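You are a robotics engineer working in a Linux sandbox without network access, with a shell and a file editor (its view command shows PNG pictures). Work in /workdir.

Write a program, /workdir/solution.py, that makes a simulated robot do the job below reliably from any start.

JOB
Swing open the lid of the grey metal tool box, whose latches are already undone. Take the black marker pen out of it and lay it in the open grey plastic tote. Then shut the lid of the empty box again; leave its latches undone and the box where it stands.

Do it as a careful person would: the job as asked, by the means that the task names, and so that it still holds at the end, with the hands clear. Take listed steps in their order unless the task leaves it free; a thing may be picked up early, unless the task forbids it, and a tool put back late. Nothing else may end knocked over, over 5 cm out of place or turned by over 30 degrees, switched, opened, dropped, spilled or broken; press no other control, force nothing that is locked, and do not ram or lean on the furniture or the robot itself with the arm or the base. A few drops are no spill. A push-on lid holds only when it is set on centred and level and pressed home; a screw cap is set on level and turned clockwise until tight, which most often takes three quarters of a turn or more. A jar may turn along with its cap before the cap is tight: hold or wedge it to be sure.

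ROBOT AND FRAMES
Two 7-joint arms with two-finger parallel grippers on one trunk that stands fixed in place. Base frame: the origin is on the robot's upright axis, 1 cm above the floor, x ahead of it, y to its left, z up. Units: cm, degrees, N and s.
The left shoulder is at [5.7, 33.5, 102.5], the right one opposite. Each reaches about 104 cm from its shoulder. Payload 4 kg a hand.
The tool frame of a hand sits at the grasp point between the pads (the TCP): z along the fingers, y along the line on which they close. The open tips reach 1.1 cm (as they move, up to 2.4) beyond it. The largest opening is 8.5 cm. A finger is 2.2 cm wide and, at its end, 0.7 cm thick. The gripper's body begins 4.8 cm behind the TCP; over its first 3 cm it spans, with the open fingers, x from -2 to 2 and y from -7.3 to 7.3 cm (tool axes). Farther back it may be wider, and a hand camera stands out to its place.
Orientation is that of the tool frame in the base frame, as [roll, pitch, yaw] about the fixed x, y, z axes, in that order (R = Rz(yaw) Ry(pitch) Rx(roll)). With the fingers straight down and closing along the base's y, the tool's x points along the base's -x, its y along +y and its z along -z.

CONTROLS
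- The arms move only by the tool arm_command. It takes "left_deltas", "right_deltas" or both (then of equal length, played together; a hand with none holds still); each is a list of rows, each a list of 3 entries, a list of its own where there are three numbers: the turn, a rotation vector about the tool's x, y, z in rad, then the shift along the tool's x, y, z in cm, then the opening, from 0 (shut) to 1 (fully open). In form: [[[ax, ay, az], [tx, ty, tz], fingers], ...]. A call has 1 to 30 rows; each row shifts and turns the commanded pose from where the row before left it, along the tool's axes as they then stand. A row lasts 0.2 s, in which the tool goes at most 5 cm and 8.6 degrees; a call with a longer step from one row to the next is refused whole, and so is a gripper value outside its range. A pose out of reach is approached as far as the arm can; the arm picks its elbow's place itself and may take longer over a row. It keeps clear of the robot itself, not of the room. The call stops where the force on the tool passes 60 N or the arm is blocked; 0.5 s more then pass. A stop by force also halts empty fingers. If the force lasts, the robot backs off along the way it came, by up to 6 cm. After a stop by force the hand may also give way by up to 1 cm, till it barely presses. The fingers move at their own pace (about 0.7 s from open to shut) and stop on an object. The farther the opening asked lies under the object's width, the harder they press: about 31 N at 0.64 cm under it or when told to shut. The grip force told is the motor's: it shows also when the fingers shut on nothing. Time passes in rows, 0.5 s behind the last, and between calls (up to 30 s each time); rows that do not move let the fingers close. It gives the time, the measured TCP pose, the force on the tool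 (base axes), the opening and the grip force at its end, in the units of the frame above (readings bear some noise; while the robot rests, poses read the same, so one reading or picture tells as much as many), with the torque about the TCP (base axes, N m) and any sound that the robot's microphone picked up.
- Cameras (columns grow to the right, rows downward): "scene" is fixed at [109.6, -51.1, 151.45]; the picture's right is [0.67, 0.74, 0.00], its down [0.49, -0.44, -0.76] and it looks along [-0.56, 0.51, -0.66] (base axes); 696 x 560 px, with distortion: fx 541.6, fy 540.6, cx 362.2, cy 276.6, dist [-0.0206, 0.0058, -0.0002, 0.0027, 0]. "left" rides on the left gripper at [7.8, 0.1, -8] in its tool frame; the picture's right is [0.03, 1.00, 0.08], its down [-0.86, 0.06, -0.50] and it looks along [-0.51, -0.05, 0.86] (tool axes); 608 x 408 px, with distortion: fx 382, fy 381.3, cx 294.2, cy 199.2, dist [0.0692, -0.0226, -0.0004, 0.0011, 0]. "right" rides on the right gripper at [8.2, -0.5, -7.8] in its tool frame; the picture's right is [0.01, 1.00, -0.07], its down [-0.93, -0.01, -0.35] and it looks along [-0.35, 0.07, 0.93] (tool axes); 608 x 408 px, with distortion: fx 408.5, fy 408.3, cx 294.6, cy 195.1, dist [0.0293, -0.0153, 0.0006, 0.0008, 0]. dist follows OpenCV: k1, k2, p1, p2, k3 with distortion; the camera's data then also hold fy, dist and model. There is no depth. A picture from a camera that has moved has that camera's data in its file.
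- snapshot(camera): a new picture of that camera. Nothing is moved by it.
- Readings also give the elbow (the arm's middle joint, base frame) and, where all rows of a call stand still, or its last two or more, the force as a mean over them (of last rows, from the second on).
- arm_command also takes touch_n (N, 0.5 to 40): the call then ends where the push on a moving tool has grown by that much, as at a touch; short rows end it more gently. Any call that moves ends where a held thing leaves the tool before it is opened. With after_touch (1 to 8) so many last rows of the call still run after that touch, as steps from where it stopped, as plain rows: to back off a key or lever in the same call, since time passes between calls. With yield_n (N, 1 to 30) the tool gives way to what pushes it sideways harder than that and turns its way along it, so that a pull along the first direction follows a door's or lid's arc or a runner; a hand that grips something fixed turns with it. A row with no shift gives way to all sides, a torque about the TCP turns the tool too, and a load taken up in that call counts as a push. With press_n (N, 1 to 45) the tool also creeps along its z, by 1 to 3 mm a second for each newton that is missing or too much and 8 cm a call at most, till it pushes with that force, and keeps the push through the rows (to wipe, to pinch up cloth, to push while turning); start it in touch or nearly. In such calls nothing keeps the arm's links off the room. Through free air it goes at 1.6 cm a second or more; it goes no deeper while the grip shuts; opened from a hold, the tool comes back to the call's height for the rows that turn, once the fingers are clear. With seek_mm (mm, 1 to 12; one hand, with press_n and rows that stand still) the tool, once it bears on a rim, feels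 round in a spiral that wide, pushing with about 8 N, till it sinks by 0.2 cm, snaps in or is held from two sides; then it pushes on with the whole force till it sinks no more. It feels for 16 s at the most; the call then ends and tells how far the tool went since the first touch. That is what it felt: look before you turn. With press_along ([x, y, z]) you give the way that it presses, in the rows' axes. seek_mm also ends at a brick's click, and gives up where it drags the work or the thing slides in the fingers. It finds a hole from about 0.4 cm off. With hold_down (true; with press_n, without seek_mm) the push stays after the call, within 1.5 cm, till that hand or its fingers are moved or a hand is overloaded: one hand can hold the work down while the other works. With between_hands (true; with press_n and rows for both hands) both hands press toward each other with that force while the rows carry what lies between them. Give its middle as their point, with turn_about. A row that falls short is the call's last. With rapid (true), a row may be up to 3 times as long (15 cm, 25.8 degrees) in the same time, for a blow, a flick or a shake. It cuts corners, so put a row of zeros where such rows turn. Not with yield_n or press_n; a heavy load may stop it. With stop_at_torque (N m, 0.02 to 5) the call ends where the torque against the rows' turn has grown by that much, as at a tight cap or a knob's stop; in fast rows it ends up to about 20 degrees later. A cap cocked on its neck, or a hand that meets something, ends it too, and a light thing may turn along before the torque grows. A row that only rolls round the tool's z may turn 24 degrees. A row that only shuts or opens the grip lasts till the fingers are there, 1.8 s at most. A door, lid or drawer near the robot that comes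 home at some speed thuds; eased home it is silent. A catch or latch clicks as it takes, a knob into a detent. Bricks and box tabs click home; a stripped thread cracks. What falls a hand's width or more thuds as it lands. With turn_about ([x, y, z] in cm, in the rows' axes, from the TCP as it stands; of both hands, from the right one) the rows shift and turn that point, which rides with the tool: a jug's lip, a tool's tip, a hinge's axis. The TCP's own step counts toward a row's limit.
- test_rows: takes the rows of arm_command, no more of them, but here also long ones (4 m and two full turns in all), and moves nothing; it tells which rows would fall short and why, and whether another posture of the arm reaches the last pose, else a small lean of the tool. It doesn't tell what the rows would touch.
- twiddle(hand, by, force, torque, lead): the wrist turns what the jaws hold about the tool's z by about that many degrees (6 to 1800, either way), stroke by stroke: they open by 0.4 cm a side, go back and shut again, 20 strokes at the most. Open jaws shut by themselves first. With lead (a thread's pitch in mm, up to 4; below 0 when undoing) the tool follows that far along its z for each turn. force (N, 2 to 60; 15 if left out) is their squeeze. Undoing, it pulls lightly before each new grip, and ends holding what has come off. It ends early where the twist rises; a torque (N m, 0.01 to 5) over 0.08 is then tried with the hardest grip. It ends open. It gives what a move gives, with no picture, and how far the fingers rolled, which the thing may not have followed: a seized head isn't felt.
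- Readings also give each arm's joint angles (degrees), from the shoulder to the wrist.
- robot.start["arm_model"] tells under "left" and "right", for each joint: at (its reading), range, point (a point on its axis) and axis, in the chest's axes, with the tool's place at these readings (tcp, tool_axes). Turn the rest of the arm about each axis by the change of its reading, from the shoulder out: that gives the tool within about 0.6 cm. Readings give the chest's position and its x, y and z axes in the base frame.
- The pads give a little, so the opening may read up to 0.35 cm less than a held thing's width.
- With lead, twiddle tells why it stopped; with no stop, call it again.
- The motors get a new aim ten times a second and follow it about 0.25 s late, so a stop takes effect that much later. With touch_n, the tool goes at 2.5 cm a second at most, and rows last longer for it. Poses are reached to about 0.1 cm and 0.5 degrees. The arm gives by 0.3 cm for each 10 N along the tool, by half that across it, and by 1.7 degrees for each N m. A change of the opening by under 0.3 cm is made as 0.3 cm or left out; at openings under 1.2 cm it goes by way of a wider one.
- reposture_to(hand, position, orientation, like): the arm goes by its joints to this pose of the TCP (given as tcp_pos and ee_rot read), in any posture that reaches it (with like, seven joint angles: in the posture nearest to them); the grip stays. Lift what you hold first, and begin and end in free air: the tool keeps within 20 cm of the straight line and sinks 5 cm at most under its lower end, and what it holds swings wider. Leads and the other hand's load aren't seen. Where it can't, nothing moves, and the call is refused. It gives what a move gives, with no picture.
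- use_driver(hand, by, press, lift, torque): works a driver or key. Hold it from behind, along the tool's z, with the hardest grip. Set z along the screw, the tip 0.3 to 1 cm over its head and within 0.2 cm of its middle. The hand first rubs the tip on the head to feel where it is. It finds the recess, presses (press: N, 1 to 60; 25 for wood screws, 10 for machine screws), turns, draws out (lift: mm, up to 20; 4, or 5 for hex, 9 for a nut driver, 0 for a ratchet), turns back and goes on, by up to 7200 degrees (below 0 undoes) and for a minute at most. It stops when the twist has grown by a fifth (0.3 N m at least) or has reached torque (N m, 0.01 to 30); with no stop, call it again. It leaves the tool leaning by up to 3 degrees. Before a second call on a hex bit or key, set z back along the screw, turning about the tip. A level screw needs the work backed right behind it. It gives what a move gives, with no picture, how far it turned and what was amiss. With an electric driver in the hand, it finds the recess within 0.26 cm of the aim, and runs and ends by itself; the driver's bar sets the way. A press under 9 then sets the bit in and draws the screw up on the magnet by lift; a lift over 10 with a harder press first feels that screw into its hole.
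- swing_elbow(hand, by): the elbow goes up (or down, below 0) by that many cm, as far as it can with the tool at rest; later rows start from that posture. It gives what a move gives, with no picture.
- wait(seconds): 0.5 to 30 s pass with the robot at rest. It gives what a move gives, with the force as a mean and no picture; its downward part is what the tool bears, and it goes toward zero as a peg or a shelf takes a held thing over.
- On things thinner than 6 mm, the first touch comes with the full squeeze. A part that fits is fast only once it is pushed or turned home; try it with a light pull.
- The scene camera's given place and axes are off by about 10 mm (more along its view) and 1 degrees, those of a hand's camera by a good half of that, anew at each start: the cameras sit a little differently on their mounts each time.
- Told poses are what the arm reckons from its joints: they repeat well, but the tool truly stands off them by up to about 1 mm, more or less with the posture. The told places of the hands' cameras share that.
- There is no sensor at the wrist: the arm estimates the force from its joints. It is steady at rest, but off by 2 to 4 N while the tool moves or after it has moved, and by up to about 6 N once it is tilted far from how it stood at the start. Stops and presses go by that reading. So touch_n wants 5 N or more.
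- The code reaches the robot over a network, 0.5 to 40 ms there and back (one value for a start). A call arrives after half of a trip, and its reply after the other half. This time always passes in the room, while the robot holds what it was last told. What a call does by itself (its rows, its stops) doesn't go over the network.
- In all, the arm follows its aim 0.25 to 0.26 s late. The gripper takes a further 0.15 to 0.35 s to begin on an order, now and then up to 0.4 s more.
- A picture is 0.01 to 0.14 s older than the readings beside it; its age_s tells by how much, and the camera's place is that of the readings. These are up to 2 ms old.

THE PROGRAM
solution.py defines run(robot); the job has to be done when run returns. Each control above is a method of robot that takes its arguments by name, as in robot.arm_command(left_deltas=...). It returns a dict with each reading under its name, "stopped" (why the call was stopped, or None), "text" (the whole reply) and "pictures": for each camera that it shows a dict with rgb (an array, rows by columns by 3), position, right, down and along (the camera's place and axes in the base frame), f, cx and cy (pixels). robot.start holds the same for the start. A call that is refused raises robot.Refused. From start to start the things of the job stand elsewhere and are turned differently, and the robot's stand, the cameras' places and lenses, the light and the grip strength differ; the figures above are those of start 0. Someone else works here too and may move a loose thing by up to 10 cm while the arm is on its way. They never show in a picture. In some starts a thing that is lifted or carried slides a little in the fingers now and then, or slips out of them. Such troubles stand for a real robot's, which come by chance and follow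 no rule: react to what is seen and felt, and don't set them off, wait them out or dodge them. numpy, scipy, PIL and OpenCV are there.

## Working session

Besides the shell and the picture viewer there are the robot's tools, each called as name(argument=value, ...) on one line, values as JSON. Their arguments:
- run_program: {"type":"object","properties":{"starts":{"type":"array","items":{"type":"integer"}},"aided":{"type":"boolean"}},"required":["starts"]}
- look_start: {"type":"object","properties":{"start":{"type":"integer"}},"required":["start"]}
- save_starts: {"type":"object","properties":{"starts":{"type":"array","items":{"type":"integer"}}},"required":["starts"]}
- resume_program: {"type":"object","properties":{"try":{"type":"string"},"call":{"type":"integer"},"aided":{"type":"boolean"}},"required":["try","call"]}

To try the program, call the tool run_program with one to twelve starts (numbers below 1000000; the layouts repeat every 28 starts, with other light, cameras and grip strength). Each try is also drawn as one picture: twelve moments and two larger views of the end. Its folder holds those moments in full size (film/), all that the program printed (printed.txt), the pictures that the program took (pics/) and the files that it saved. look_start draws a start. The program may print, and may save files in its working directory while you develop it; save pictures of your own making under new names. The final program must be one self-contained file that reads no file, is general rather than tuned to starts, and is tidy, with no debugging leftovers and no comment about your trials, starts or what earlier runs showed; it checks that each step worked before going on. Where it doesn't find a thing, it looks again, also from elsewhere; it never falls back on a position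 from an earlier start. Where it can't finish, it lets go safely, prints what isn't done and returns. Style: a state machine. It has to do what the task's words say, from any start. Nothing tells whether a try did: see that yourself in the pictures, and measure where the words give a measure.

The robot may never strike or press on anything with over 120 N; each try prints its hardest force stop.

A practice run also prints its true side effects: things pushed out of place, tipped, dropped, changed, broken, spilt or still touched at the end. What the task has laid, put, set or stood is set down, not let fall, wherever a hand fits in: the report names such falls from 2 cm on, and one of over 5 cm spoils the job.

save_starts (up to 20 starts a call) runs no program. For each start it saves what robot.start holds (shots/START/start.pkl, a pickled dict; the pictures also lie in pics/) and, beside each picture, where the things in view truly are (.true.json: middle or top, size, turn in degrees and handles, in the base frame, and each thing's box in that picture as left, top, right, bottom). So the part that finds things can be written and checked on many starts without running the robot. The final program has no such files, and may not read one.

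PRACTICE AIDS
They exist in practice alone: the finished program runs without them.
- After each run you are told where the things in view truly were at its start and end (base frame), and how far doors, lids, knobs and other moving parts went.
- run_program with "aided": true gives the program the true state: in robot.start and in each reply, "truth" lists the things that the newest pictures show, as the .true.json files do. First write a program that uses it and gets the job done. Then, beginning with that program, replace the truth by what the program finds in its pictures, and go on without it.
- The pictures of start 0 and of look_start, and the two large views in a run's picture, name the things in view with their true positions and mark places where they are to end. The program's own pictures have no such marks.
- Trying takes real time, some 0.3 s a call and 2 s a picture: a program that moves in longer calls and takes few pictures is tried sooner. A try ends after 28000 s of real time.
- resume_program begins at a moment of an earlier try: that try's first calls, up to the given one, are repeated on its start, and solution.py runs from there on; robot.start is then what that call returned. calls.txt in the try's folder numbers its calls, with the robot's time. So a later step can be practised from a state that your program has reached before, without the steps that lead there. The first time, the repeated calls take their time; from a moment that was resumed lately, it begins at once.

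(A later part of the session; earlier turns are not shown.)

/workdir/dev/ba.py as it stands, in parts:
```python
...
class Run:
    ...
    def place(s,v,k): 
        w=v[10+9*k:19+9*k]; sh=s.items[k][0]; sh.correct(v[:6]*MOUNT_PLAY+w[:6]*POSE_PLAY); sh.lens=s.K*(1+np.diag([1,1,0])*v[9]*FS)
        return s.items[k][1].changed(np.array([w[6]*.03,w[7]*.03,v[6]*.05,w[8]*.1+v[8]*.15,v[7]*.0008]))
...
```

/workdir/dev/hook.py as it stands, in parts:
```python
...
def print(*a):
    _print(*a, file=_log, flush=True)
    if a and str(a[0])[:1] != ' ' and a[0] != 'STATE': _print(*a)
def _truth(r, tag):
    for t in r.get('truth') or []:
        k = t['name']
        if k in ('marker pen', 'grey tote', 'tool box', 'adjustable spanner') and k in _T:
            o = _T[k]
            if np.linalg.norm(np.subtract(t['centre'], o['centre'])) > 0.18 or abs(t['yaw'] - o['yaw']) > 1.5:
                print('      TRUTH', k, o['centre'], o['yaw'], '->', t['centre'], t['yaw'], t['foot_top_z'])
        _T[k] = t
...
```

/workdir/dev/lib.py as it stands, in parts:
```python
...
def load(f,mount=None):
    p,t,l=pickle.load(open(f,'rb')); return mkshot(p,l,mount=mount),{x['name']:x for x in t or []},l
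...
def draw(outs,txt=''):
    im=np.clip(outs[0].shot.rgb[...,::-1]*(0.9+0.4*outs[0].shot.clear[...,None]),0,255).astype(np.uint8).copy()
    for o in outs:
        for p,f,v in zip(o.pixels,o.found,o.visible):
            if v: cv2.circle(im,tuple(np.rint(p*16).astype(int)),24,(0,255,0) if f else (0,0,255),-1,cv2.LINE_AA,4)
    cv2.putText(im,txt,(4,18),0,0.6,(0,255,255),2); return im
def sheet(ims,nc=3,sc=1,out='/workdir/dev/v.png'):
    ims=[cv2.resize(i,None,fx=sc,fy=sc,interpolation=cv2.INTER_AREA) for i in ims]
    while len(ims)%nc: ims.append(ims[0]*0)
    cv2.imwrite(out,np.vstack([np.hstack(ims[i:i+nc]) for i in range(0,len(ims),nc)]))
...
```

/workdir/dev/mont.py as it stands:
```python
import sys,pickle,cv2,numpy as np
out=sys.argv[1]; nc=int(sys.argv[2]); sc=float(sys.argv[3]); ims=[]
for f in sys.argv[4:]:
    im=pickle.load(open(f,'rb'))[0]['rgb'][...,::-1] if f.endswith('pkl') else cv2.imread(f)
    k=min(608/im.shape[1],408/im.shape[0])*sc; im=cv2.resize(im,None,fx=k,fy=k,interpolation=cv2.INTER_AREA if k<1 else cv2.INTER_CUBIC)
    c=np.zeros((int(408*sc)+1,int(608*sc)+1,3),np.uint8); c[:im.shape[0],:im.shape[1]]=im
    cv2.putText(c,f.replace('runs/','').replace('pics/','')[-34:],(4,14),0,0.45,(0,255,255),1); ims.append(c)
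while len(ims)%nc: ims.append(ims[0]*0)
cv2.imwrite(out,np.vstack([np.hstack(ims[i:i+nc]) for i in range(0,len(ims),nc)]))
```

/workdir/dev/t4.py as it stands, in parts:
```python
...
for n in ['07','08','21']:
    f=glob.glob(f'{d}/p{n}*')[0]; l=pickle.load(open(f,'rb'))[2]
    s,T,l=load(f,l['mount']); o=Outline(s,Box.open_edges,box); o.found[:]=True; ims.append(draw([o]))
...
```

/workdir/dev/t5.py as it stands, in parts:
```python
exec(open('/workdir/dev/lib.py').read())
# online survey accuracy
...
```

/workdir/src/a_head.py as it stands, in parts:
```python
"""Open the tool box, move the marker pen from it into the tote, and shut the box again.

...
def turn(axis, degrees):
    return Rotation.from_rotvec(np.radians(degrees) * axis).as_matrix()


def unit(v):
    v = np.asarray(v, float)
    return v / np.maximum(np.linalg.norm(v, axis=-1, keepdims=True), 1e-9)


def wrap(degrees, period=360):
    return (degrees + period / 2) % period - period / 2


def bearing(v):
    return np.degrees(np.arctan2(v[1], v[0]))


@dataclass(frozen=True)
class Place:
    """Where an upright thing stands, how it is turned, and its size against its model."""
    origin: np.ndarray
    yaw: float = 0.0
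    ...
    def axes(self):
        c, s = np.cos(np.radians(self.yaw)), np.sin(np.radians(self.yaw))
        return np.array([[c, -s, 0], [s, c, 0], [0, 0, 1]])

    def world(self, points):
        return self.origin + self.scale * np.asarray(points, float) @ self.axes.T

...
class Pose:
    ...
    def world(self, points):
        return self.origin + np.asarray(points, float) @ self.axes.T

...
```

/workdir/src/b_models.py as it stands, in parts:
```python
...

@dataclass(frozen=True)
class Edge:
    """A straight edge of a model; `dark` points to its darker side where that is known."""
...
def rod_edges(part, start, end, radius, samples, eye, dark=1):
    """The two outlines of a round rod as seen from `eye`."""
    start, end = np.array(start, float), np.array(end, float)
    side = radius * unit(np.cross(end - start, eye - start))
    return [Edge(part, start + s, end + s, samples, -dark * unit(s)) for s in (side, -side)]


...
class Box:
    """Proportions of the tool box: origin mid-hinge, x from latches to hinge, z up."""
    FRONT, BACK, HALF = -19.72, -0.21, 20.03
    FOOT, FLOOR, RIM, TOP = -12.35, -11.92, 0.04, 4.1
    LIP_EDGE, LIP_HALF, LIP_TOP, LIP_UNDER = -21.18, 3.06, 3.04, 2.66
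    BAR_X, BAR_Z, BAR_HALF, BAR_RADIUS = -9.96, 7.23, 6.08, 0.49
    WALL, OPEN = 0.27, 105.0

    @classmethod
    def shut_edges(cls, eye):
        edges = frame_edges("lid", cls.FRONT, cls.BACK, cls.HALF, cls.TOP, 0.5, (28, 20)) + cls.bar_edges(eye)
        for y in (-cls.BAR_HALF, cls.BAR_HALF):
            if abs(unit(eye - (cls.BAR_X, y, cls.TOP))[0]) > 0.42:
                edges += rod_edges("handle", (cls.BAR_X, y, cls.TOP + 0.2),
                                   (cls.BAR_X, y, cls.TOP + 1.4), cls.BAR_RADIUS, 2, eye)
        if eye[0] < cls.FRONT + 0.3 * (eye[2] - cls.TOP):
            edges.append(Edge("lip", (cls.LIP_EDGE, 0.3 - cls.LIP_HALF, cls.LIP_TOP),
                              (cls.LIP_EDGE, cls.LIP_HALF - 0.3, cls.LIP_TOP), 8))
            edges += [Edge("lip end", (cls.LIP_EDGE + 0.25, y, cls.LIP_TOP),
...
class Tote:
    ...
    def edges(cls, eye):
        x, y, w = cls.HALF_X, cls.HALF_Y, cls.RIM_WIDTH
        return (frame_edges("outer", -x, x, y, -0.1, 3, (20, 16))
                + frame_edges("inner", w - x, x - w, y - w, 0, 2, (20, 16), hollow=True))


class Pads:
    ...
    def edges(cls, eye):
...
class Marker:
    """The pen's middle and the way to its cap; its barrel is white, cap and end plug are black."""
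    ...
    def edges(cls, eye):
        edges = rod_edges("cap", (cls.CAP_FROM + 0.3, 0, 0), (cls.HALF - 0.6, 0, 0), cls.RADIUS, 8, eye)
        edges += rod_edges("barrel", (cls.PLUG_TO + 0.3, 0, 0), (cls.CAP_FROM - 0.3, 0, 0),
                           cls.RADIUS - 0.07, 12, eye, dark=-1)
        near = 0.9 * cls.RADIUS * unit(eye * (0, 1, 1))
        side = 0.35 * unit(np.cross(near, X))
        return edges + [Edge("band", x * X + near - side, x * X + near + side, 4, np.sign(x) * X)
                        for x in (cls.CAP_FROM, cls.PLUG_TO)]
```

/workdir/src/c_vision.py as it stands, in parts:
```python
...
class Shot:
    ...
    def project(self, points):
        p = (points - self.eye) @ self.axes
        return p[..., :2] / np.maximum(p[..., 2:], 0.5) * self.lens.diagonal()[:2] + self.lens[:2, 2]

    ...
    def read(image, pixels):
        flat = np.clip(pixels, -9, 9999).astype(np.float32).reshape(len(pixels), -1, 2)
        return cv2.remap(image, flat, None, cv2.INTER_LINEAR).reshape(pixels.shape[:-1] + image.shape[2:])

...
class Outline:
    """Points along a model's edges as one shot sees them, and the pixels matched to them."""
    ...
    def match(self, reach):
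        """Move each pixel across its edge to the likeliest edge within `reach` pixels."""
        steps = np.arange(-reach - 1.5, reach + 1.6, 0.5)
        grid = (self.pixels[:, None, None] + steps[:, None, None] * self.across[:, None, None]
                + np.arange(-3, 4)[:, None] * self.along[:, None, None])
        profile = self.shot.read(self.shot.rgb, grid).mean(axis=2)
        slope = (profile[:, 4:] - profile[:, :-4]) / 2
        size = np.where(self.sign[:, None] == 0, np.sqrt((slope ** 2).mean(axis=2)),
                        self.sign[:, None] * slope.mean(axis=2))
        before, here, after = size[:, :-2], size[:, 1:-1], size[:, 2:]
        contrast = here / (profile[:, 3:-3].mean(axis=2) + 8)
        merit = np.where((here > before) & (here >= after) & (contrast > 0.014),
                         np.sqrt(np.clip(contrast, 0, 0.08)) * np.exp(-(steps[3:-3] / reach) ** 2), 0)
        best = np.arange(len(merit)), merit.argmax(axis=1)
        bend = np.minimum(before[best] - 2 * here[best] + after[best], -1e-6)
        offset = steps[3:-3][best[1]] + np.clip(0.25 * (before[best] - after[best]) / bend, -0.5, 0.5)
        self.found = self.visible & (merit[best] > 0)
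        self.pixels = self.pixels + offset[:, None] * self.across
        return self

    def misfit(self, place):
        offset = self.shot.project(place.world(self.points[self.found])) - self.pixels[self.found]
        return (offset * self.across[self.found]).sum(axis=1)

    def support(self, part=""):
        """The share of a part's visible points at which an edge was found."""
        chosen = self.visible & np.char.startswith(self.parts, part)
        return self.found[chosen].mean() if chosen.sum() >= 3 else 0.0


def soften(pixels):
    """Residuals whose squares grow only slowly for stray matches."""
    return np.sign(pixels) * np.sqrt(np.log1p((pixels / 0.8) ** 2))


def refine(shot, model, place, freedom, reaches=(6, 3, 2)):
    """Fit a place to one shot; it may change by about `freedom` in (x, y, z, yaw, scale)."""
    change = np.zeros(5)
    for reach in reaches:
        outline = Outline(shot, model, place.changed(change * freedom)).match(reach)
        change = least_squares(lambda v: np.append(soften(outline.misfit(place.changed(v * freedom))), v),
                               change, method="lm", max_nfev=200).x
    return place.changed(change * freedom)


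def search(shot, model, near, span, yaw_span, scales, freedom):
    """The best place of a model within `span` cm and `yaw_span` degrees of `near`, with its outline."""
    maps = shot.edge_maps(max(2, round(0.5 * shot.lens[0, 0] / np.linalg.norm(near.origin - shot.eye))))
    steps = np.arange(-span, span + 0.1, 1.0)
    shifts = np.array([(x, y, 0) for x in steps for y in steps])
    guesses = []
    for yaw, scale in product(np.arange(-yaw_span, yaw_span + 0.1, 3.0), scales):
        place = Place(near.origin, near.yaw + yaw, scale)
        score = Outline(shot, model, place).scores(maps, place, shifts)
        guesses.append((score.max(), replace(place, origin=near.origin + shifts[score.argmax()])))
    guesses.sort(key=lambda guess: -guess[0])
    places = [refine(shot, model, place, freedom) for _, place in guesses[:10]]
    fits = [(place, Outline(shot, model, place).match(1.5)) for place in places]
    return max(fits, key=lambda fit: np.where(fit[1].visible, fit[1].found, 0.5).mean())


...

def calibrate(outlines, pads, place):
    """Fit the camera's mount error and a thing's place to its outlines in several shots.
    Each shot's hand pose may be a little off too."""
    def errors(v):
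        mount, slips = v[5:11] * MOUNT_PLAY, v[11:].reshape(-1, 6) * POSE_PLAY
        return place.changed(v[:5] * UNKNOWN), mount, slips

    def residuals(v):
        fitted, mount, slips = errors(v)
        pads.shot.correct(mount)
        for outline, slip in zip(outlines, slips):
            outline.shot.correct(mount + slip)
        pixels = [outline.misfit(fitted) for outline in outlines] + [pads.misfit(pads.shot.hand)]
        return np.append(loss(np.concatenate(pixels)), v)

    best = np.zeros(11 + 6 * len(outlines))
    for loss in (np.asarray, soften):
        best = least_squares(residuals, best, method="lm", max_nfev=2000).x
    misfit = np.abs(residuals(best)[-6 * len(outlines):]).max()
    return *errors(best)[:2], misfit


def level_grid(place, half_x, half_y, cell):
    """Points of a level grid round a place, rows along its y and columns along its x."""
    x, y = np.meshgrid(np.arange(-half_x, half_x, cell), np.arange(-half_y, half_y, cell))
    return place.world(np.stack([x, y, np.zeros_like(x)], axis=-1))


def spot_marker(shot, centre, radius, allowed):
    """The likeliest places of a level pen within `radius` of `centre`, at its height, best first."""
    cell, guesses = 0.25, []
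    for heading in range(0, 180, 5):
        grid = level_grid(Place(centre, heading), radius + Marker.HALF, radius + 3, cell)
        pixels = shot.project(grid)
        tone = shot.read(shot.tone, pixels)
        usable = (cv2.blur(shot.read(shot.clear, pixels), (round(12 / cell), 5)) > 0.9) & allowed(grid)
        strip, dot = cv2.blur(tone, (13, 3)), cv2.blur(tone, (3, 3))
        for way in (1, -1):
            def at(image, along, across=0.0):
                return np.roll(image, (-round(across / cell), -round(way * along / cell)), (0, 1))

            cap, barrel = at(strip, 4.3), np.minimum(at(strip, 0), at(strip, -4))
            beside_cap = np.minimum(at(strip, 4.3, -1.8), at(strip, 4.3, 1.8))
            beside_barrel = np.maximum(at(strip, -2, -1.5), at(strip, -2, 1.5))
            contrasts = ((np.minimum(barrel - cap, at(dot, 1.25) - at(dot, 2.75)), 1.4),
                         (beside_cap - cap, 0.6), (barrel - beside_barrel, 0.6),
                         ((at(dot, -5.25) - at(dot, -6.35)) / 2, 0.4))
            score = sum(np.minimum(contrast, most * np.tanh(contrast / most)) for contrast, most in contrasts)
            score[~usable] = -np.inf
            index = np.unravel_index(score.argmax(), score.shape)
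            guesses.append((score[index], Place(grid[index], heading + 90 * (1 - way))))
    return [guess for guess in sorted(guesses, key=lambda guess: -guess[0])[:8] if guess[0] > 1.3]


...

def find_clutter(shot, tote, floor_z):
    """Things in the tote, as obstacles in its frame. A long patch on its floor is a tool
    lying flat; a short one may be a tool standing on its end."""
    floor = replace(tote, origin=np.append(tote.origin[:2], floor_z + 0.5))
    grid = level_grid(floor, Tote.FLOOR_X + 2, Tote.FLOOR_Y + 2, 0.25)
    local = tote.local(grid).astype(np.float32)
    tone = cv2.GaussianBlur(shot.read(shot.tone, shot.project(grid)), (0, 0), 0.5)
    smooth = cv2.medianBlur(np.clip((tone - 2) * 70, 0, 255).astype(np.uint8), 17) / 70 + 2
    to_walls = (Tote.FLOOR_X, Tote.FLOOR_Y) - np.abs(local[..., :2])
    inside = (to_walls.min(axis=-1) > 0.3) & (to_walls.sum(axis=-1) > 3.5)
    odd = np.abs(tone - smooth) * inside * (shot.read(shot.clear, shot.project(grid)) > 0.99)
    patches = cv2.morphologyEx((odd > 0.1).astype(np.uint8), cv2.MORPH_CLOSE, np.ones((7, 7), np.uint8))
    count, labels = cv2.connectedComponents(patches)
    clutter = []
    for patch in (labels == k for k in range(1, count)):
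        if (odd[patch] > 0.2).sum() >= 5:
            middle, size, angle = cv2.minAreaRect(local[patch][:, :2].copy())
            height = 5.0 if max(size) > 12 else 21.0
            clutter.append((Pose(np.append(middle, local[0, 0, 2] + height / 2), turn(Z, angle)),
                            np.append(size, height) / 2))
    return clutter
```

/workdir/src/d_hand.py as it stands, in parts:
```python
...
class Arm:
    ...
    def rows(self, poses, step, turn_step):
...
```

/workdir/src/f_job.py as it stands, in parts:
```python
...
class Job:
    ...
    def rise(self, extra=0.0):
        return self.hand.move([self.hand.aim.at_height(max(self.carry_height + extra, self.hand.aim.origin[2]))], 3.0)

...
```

```bash
cd /workdir && cp -r src dev/src_v1 && python3 - <<'EOF'
s=open('src/a_head.py').read()
s=s.replace("return Rotation.from_rotvec(np.radians(degrees) * axis).as_matrix()","return cv2.Rodrigues(np.radians(float(degrees)) * axis)[0]")
s=s.replace('''    return np.degrees(np.arctan2(v[1], v[0]))

''','''    return np.degrees(np.arctan2(v[1], v[0]))


def slope(v):
    return np.degrees(np.arctan2(v[2], np.hypot(v[0], v[1])))

''')
open('src/a_head.py','w').write(s)

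s=open('src/b_models.py').read()
a=s.index('@dataclass(frozen=True)\nclass Marker'); b=s.index('    @classmethod\n    def edges(cls, eye):\n        edges = rod_edges("cap"')
s=s[:a]+'''class Marker(Pose):
    """The pen, x from its middle to its cap. Its barrel is white; cap and end plug are black."""
    HALF, RADIUS, CAP_FROM, PLUG_TO = 6.75, 0.87, 2.0, -5.95

    @classmethod
    def along(cls, middle, axis):
        return cls(middle, turn(Z, bearing(axis)) @ turn(Y, -slope(axis)))

    @property
    def axis(self):
        return self.axes[:, 0]

    def changed(self, by):
        """The pen after a change of (x, y, z, swivel, tilt)."""
        return Marker(self.origin + by[:3], self.axes @ turn(Z, by[3]) @ turn(Y, by[4]))

    def points(self):
        return self.world(np.linspace(-1, 1, 9)[:, None] * (self.HALF - self.RADIUS) * X)

    def apart(self, other):
        return np.linalg.norm(self.points() - other.points(), axis=1).max()

'''+s[b:]
open('src/b_models.py','w').write(s)

s=open('src/c_vision.py').read()
s=s.replace("slope = (profile","rise = (profile").replace("np.sqrt((slope ** 2)","np.sqrt((rise ** 2)").replace("* slope.mean(axis=2)","* rise.mean(axis=2)")
a=s.index('def refine'); b=s.index('def search')
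s=s[:a]+'''def refine(shots, model, place, freedom, reaches=(6, 3, 2)):
    """Fit a place to some shots; its five figures may change by about `freedom`."""
    def residuals(v):
        fitted = place.changed(v * freedom)
        return np.concatenate([soften(outline.misfit(fitted)) for outline in outlines] + [v])

    change = np.zeros(5)
    for reach in reaches:
        outlines = [Outline(shot, model, place.changed(change * freedom)).match(reach) for shot in shots]
        change = least_squares(residuals, change, method="lm", max_nfev=200).x
    return place.changed(change * freedom)


'''+s[b:]
s=s.replace("refine(shot, model, place, freedom) for","refine([shot], model, place, freedom) for")
s=s.replace('''def calibrate(outlines, pads, place):
    """Fit the camera's mount error and a thing's place to its outlines in several shots.
    Each shot's hand pose may be a little off too."""''','''def calibrate(outlines, pads, place, felt_top=None):
    """Fit the box's place and the camera's mount error to outlines in several shots and to the felt
    height of the lid. Also tells by how many times their play the hand's poses would have to be off."""''')
s=s.replace('''        return np.append(loss(np.concatenate(pixels)), v)
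''','''        height = [] if felt_top is None else [(fitted.world(Box.TOP * Z)[2] - felt_top) / 0.07]
        return np.concatenate([loss(np.concatenate(pixels)), height, v])
''')
s=s.replace('''    misfit = np.abs(residuals(best)[-6 * len(outlines):]).max()
    return *errors(best)[:2], misfit''','''    return *errors(best)[:2], np.abs(best[11:]).max()''')
a=s.index('def spot_marker'); b=s.index('def find_clutter')
s=s[:a]+'''def marker_scores(tone, cell, stretch):
    """For each cell of a grid, how much the tones round it look like the pen lying along the rows.
    `stretch` is the pen's seen length against its true one, below 0 with the cap to the left."""
    def at(image, along, across=0.0):
        return np.roll(image, (-round(across / cell), -round(stretch * along / cell)), (0, 1))

    strip, dot = (cv2.blur(tone, (2 * round(abs(stretch) * half / cell) + 1, 3)) for half in (1.5, 0.2))
    cap, barrel = at(strip, 4.3), np.minimum(at(strip, 0), at(strip, -4))
    contrasts = ((np.minimum(barrel - cap, at(dot, 1.25) - at(dot, 2.75)), 1.4),
                 (np.minimum(at(strip, 4.3, -1.8), at(strip, 4.3, 1.8)) - cap, 0.6),
                 (barrel - np.maximum(at(strip, -2, -1.5), at(strip, -2, 1.5)), 0.6),
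                 ((at(dot, -5.25) - at(dot, -6.35)) / 2, 0.4))
    return sum(np.minimum(contrast, most * np.tanh(contrast / most)) for contrast, most in contrasts)


def spot_marker(shot, centre):
    """Streaks in a shot that may be the pen, each as its two ends on the level plane through `centre`."""
    cell, guesses, streaks = 0.25, [], []
    for heading in range(0, 180, 5):
        grid = level_grid(Place(centre, heading), 30, 27, cell)
        pixels = shot.project(grid)
        tone, clear = shot.read(shot.tone, pixels), shot.read(shot.clear, pixels)
        for stretch, way in product(1.12 ** np.arange(-9, 4), (1, -1)):
            seen = cv2.blur(clear, (round(12 * stretch / cell), 5)) > 0.9
            score = marker_scores(tone, cell, way * stretch) * seen
            half = way * stretch * Marker.HALF * turn(Z, heading) @ X
            guesses.append((score.max(), grid.reshape(-1, 3)[score.argmax()] + np.array([-half, half])))
    for score, ends in sorted(guesses, key=lambda guess: -guess[0]):
        if score > 1.2 and len(streaks) < 20 and all(np.abs(ends - other).max() > 1.5 for other in streaks):
            streaks.append(ends)
    return streaks


def meet(eyes, points):
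    """Where the rays from the eyes through the points come nearest each other, and by how much they miss."""
    rays = unit(points - eyes)
    across = np.eye(3) - rays[:, :, None] * rays[:, None]
    point = np.linalg.lstsq(across.sum(axis=0), np.einsum("kij,kj->i", across, eyes), rcond=None)[0]
    return point, np.abs(np.einsum("kij,kj->ki", across, point - eyes)).max()


def fit_marker(shots, pen, freedom):
    """The pen fitted to the shots, and the share of its edges that they show; 0 if it isn't there."""
    reach = 0.8 * shots[0].lens[0, 0] / np.linalg.norm(pen.origin - shots[0].eye)
    pen = refine(shots, Marker.edges, pen, freedom, (reach, 0.7 * reach, 0.4 * reach))
    outlines = [Outline(shot, Marker.edges, pen).match(max(1.5, reach / 4)) for shot in shots]
    shown = all(o.support("barrel") > 0.65 and o.support("cap") > 0.4 and o.support("band") > 0.3 for o in outlines)
    return pen, shown * np.mean([outline.support() for outline in outlines])


def find_marker(sightings):
    """The pen that the last of some (shot, streaks) shows together with an earlier one, or None."""
    (shot, streaks), fits = sightings[-1], [(None, 0.7)]
    for other, other_streaks in sightings[:-1]:
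        eyes = np.array([shot.eye, other.eye])
        for pair in product(streaks, other_streaks):
            (plug, cap), misses = zip(*(meet(eyes, ends) for ends in np.stack(pair, axis=1)))
            if max(misses) < 0.6 and abs(np.linalg.norm(cap - plug) - 2 * Marker.HALF) < 4:
                guess = Marker.along((plug + cap) / 2, cap - plug)
                fits.append(fit_marker([shot, other], guess, np.array([1, 1, 3, 10, 20])))
    return max(fits, key=lambda fit: fit[1])[0]


'''+s[b:]
open('src/c_vision.py','w').write(s)
EOF
cat > dev/t6.py <<'EOF'
exec(open('/workdir/dev/lib.py').read())
M=pickle.load(open('dev/mounts009.pkl','rb')); ims=[]
def test(d,F):
    S=[load(f,M[d]) for f in F]; t=time.time(); T=S[-1][1]; z=T['tool box']['foot_top_z'][0]+1.3
    sg=[(s[0],spot_marker(s[0],np.append(s[0].eye[:2],z))) for s in S]; t1=time.time(); p=find_marker(sg); m=T['marker pen']
    print(d[14:],p and (p.origin-m['centre'],round(wrap(bearing(p.axis)-m['yaw']),1).item(),round(slope(p.axis),1).item()),m['tilt'],round(t1-t,1),round(time.time()-t1,1))
    return S,sg,p
for d in M:
    test(d,[sorted(glob.glob(d+'/p*find_pen*'))[0],sorted(glob.glob(d+'/p*take_pen*'))[0]])
d='runs/009_start12'
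for F in (['14','16'],['16','17'],['14','17']):
    S,sg,p=test(d,[glob.glob(f'{d}/p{n}*')[0] for n in F])
    for s,st in sg:
        im=draw([Outline(s,Marker.edges,p or Marker.along(Z,X)).match(2)])
        for k,e in enumerate(st): cv2.putText(im,str(k),tuple(s.project(e[1]).astype(int)),0,.4,(255,0,255))
        ims.append(im)
sheet(ims[:4],2)
EOF
python3 dev/t6.py
```

```text
10 (array([ 0.07,  0.07, -0.05]), -0.3, 3.4) 0 1.1 0.3
11 (array([0.22, 0.16, 0.04]), -0.0, 4.4) 0 1.1 0.1
12 (array([0.12, 0.07, 0.49]), 0.1, 7.4) 0 1.1 0.2
2 (array([0.13, 0.03, 0.35]), 0.4, 4.6) 0 1.0 0.0
24 (array([ 0.02, -0.06,  0.8 ]), -0.3, 7.3) 0 1.0 0.2
3 (array([ 0.16, -0.15,  0.41]), 0.6, 3.6) 0 1.0 0.1
4 (array([ 0.12,  0.16, -0.21]), 0.4, 2.6) 0 1.1 0.2
5 (array([0.11, 0.06, 0.27]), 0.2, 4.6) 0 1.1 0.1
6 (array([ 0.06,  0.16, -0.36]), 0.0, 1.2) 0 1.0 0.0
7 (array([0.09, 0.14, 0.06]), 0.3, 3.9) 0 1.1 0.2
8 (array([0.06, 0.03, 0.28]), 0.5, 5.1) 0 1.1 0.1
9 (array([ 0.2 ,  0.32, -0.52]), 0.3, 0.3) 0 1.0 0.1
12 (array([ 0.03, -0.13,  0.2 ]), -0.4, 64.7) 83 1.0 0.1
12 None 83 1.1 0.0
12 None 83 1.0 0.2
```

View /workdir/dev/v.png

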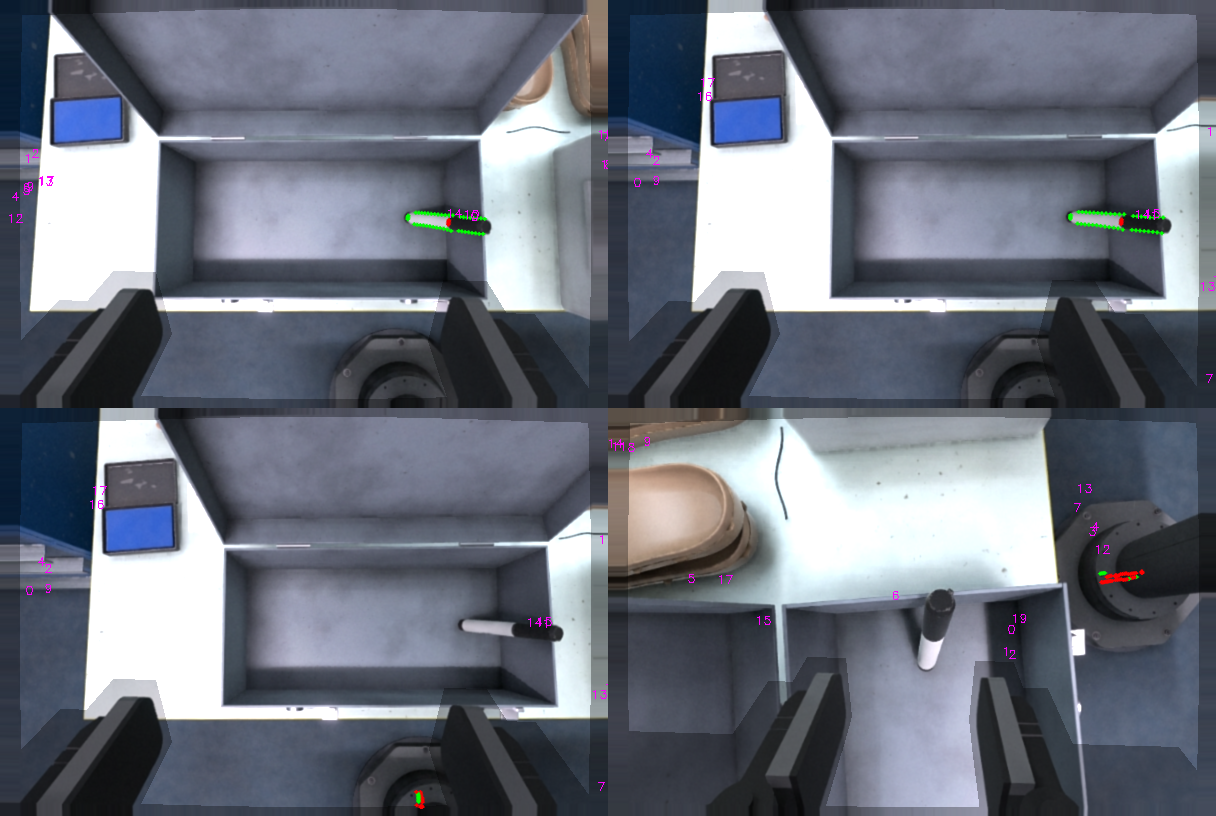

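```bash
cd /workdir && python3 - <<'EOF'
exec(open('/workdir/dev/lib.py').read())
M=pickle.load(open('dev/mounts009.pkl','rb')); from collections import defaultdict
R=defaultdict(list); ims=[]
for d in M:
    for tag,f in zip('FMN',sorted(glob.glob(d+'/p*find_pen*'))[:1]+sorted(glob.glob(d+'/p*take_pen*'))[:2]):
        s,T,l=load(f,M[d]); m=T['marker pen']; p=Marker.along(np.array(m['centre']),turn(Z,m['yaw'])@X)
        p,q=fit_marker([s],p,np.array([.5,.5,.01,3,.01])); k=np.dot(p.origin-s.eye,s.axes[:,2])/s.lens[0,0]
        o=Outline(s,Marker.edges,p).match(max(2,.3/k)); r=o.misfit(p)*o.sign[o.found]*k
        R[tag].append([r[o.parts[o.found]==x].mean() for x in('cap','barrel','band')]+[q,*((p.origin-m['centre'])@p.axes)[:2]])
        if tag=='N': ims.append(draw([o],f'{d[14:]} {q:.2f}')[:,120:500])
for t in R: print(t,np.nanmean(R[t],0).round(3).tolist(),np.nanstd(R[t],0))
sheet(ims,6,0.6)
EOF
```

```text
F [-0.07, -0.015, -0.043, 1.0, -0.111, 0.118] [0.02 0.01 0.02 0.   0.12 0.03]
M [-0.006, 0.014, -0.065, 0.991, -0.089, 0.111] [0.03 0.01 0.01 0.02 0.07 0.06]
N [-0.022, 0.041, -0.034, 0.981, -0.12, 0.119] [0.04 0.   0.04 0.03 0.12 0.05]
```

View /workdir/dev/v.png

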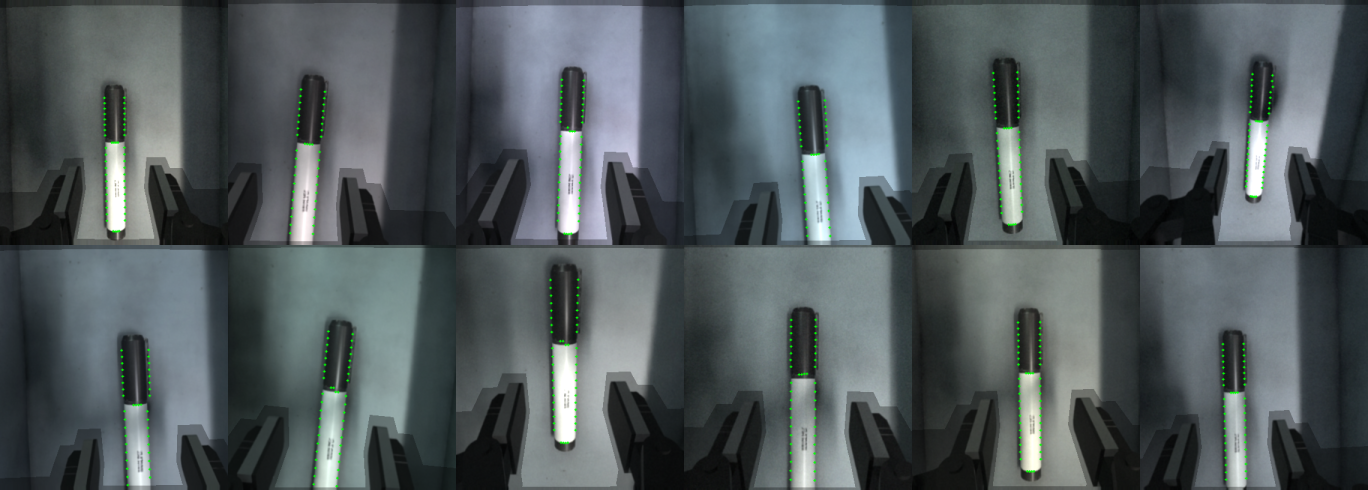

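```bash
cd /workdir && python3 - <<'EOF'
s=open('src/b_models.py').read()
s=s.replace("= 6.75, 0.87, 2.0, -5.95","= 6.75, 0.9, 1.84, -6.0").replace("near = 0.9 * cls.RADIUS","near = 0.95 * cls.RADIUS").replace("0, 0), cls.RADIUS, 8, eye)","0, 0), cls.RADIUS + 0.02, 8, eye)")
open('src/b_models.py','w').write(s)
s=open('src/c_vision.py').read()
s=s.replace('''        return cv2.remap(image, flat, None, cv2.INTER_LINEAR).reshape(pixels.shape[:-1] + image.shape[2:])''','''        values = cv2.remap(image, flat, None, cv2.INTER_LINEAR, borderMode=cv2.BORDER_REPLICATE)
        return values.reshape(pixels.shape[:-1] + image.shape[2:])''')
a=s.index('    cap, barrel = at(strip'); b=s.index('def spot_marker')
s=s[:a]+'''    cap, barrel = at(strip, 4.2), np.minimum(at(strip, -0.2), at(strip, -4))
    band = np.minimum(barrel - cap, at(dot, 0.9) - at(dot, 2.8))
    beside_cap = np.minimum(at(strip, 4.2, -1.8), at(strip, 4.2, 1.8))
    beside_barrel = np.maximum(at(strip, -2, -1.5), at(strip, -2, 1.5))
    return (np.tanh(band / 0.8) + 0.8 * np.tanh((beside_cap - cap) / 0.35)
            + 0.8 * np.tanh(np.maximum(barrel - beside_barrel, -0.05) / 0.35)
            + 0.6 * np.tanh((at(dot, -5.2) - at(dot, -6.4)) / 0.5))


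'''+s[b:]
s=s.replace("if score > 1.2 and","if score > 1.5 and")
open('src/c_vision.py','w').write(s)
EOF
python3 dev/t6.py; grep -A6 "STATE take_pen" runs/009_start4/log.txt | head -9 | cut -c1-150; grep "  tote" runs/009_*/log.txt | cut -c10-220; python3 dev/mont.py dev/v.png 3 0.8 runs/009_start6/p09* runs/009_start6/p14* runs/009_start6/p15* runs/009_start4/p12* runs/009_start4/p13* runs/009_start24/p15*
```

```text
10 (array([ 0.07,  0.06, -0.72]), -0.2, -4.2) 0 1.0 0.2
11 (array([ 0.24,  0.15, -0.64]), 0.1, -3.5) 0 1.0 0.1
12 (array([ 0.1 , -0.32,  3.82]), -0.7, 18.0) 0 1.0 0.3
2 (array([ 0.12, -0.01, -0.2 ]), 0.4, -1.4) 0 1.1 0.1
24 (array([ 0.05, -0.13,  0.47]), 0.2, 4.0) 0 1.0 0.3
3 (array([ 0.17, -0.2 ,  0.05]), 0.6, -0.1) 0 1.0 0.2
4 (array([ 0.13,  0.13, -0.71]), 0.4, -3.7) 0 1.1 0.2
5 (array([ 0.09, -0.02,  0.02]), -0.0, 0.8) 0 1.1 0.1
6 (array([ 0.07,  0.08, -0.62]), 0.2, -2.6) 0 1.0 0.3
7 (array([ 0.1 ,  0.13, -0.53]), 0.5, -6.1) 0 1.0 0.2
8 (array([ 0.07, -0.03, -0.18]), 0.6, 0.0) 0 1.0 0.1
9 (array([ 0.2 ,  0.27, -0.87]), 0.5, -5.6) 0 1.0 0.1
12 (array([ 0.06, -0.15, -0.16]), -1.5, 67.4) 83 1.0 0.3
12 (array([0.04, 0.07, 0.31]), -1.3, 67.7) 83 1.0 0.1
12 (array([0.03, 0.06, 0.4 ]), -1.3, 67.7) 83 1.0 0.1
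STATE take_pen
    arm l 76.5 [59.36, 23.74, 99.01] F [-2.1, -2.2, 1.2] w 4.43 q [-31, 40, -53, 79, 12, 64, 62] 105.0 
    arm l 77.2 [59.36, 23.75, 99.03] F [-2.3, -1.1, -0.1] w 4.43 q [-31, 40, -53, 79, 12, 64, 62] 105.0 
    shot 12 left
    arm l 80.1 [59.42, 23.54, 83.71] F [0.0, -0.4, 2.4] w 4.43 q [-29, 52, -47, 90, 19, 44, 61] 105.0 
    shot 13 left
    arm l 82.7 [59.39, 23.57, 94.14] F [-0.8, 1.0, -1.0] w 4.43 q [-30, 44, -51, 84, 14, 57, 61] 105.0 
--
STATE take_pen
start10/log.txt:  tote [ 62.78 -14.36  87.7 ] 6.4 0.962 [] watched [ 63.34 -13.6   87.7 ]
start11/log.txt:  tote [ 58.54 -20.54  88.5 ] 0.3 1.039 [(array([ 8.75, -6.27, -0.14]), array([ 3.37,  1.75, 10.5 ]))] watched [ 57.66 -20.1   88.5 ]
start12/log.txt:  tote [ 58.71 -27.38  87.24] -4.1 0.975 [(array([-9.75,  5.85, -0.83]), array([ 3.  ,  0.75, 10.5 ]))] watched [ 58.79 -26.94  87.24]
start2/log.txt:  tote [ 58.37 -21.13  88.58] -4.0 1.039 [] watched [ 58.8  -20.69  88.58]
start24/log.txt:  tote [ 67.67 -18.79  87.59] 5.2 0.944 [(array([-0.75, -4.83, -9.21]), array([4.09, 9.79, 2.5 ]))] watched [ 67.28 -18.12  87.59]
start3/log.txt:  tote [ 60.51 -13.06  87.31] 3.8 1.06 [(array([ 8.92, -6.06,  0.08]), array([ 1.39,  3.49, 10.5 ]))] watched [ 60.01 -12.68  87.31]
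start4/log.txt:  tote [ 65.05 -19.02  87.56] 6.9 0.981 [(array([ 9.25, -6.52, -0.77]), array([ 3.62,  1.25, 10.5 ]))] watched [ 64.76 -18.73  87.56]
start5/log.txt:  tote [ 61.72 -21.95  87.53] -1.1 0.993 [(array([ 9.25, -6.27, -0.63]), array([ 3.62,  1.25, 10.5 ]))] watched [ 61.22 -22.09  87.53]
start6/log.txt:  tote [ 61.34 -13.31  88.21] 5.9 0.976 [(array([ 9.03,  4.38, -8.82]), array([ 1.92, 10.6 ,  2.5 ]))] watched [ 61.11 -13.27  88.21]
start7/log.txt:  tote [ 60.87 -29.3   88.62] -6.3 1.06 [(array([ 9.32, -5.9 ,  0.08]), array([ 1.46,  4.16, 10.5 ]))] watched [ 60.89 -28.53  88.62]
start8/log.txt:  tote [ 65.52 -23.17  88.43] 2.2 1.047 [(array([ 9.57, -5.74, -0.07]), array([ 1.37,  3.74, 10.5 ]))] watched [ 65.87 -23.12  88.43]
start9/log.txt:  tote [ 60.97 -24.7   88.78] -7.8 1.053 [(array([ 9.12, -6.02,  0.01]), array([ 3.12,  1.38, 10.5 ]))] watched [ 61.11 -24.61  88.78]
```

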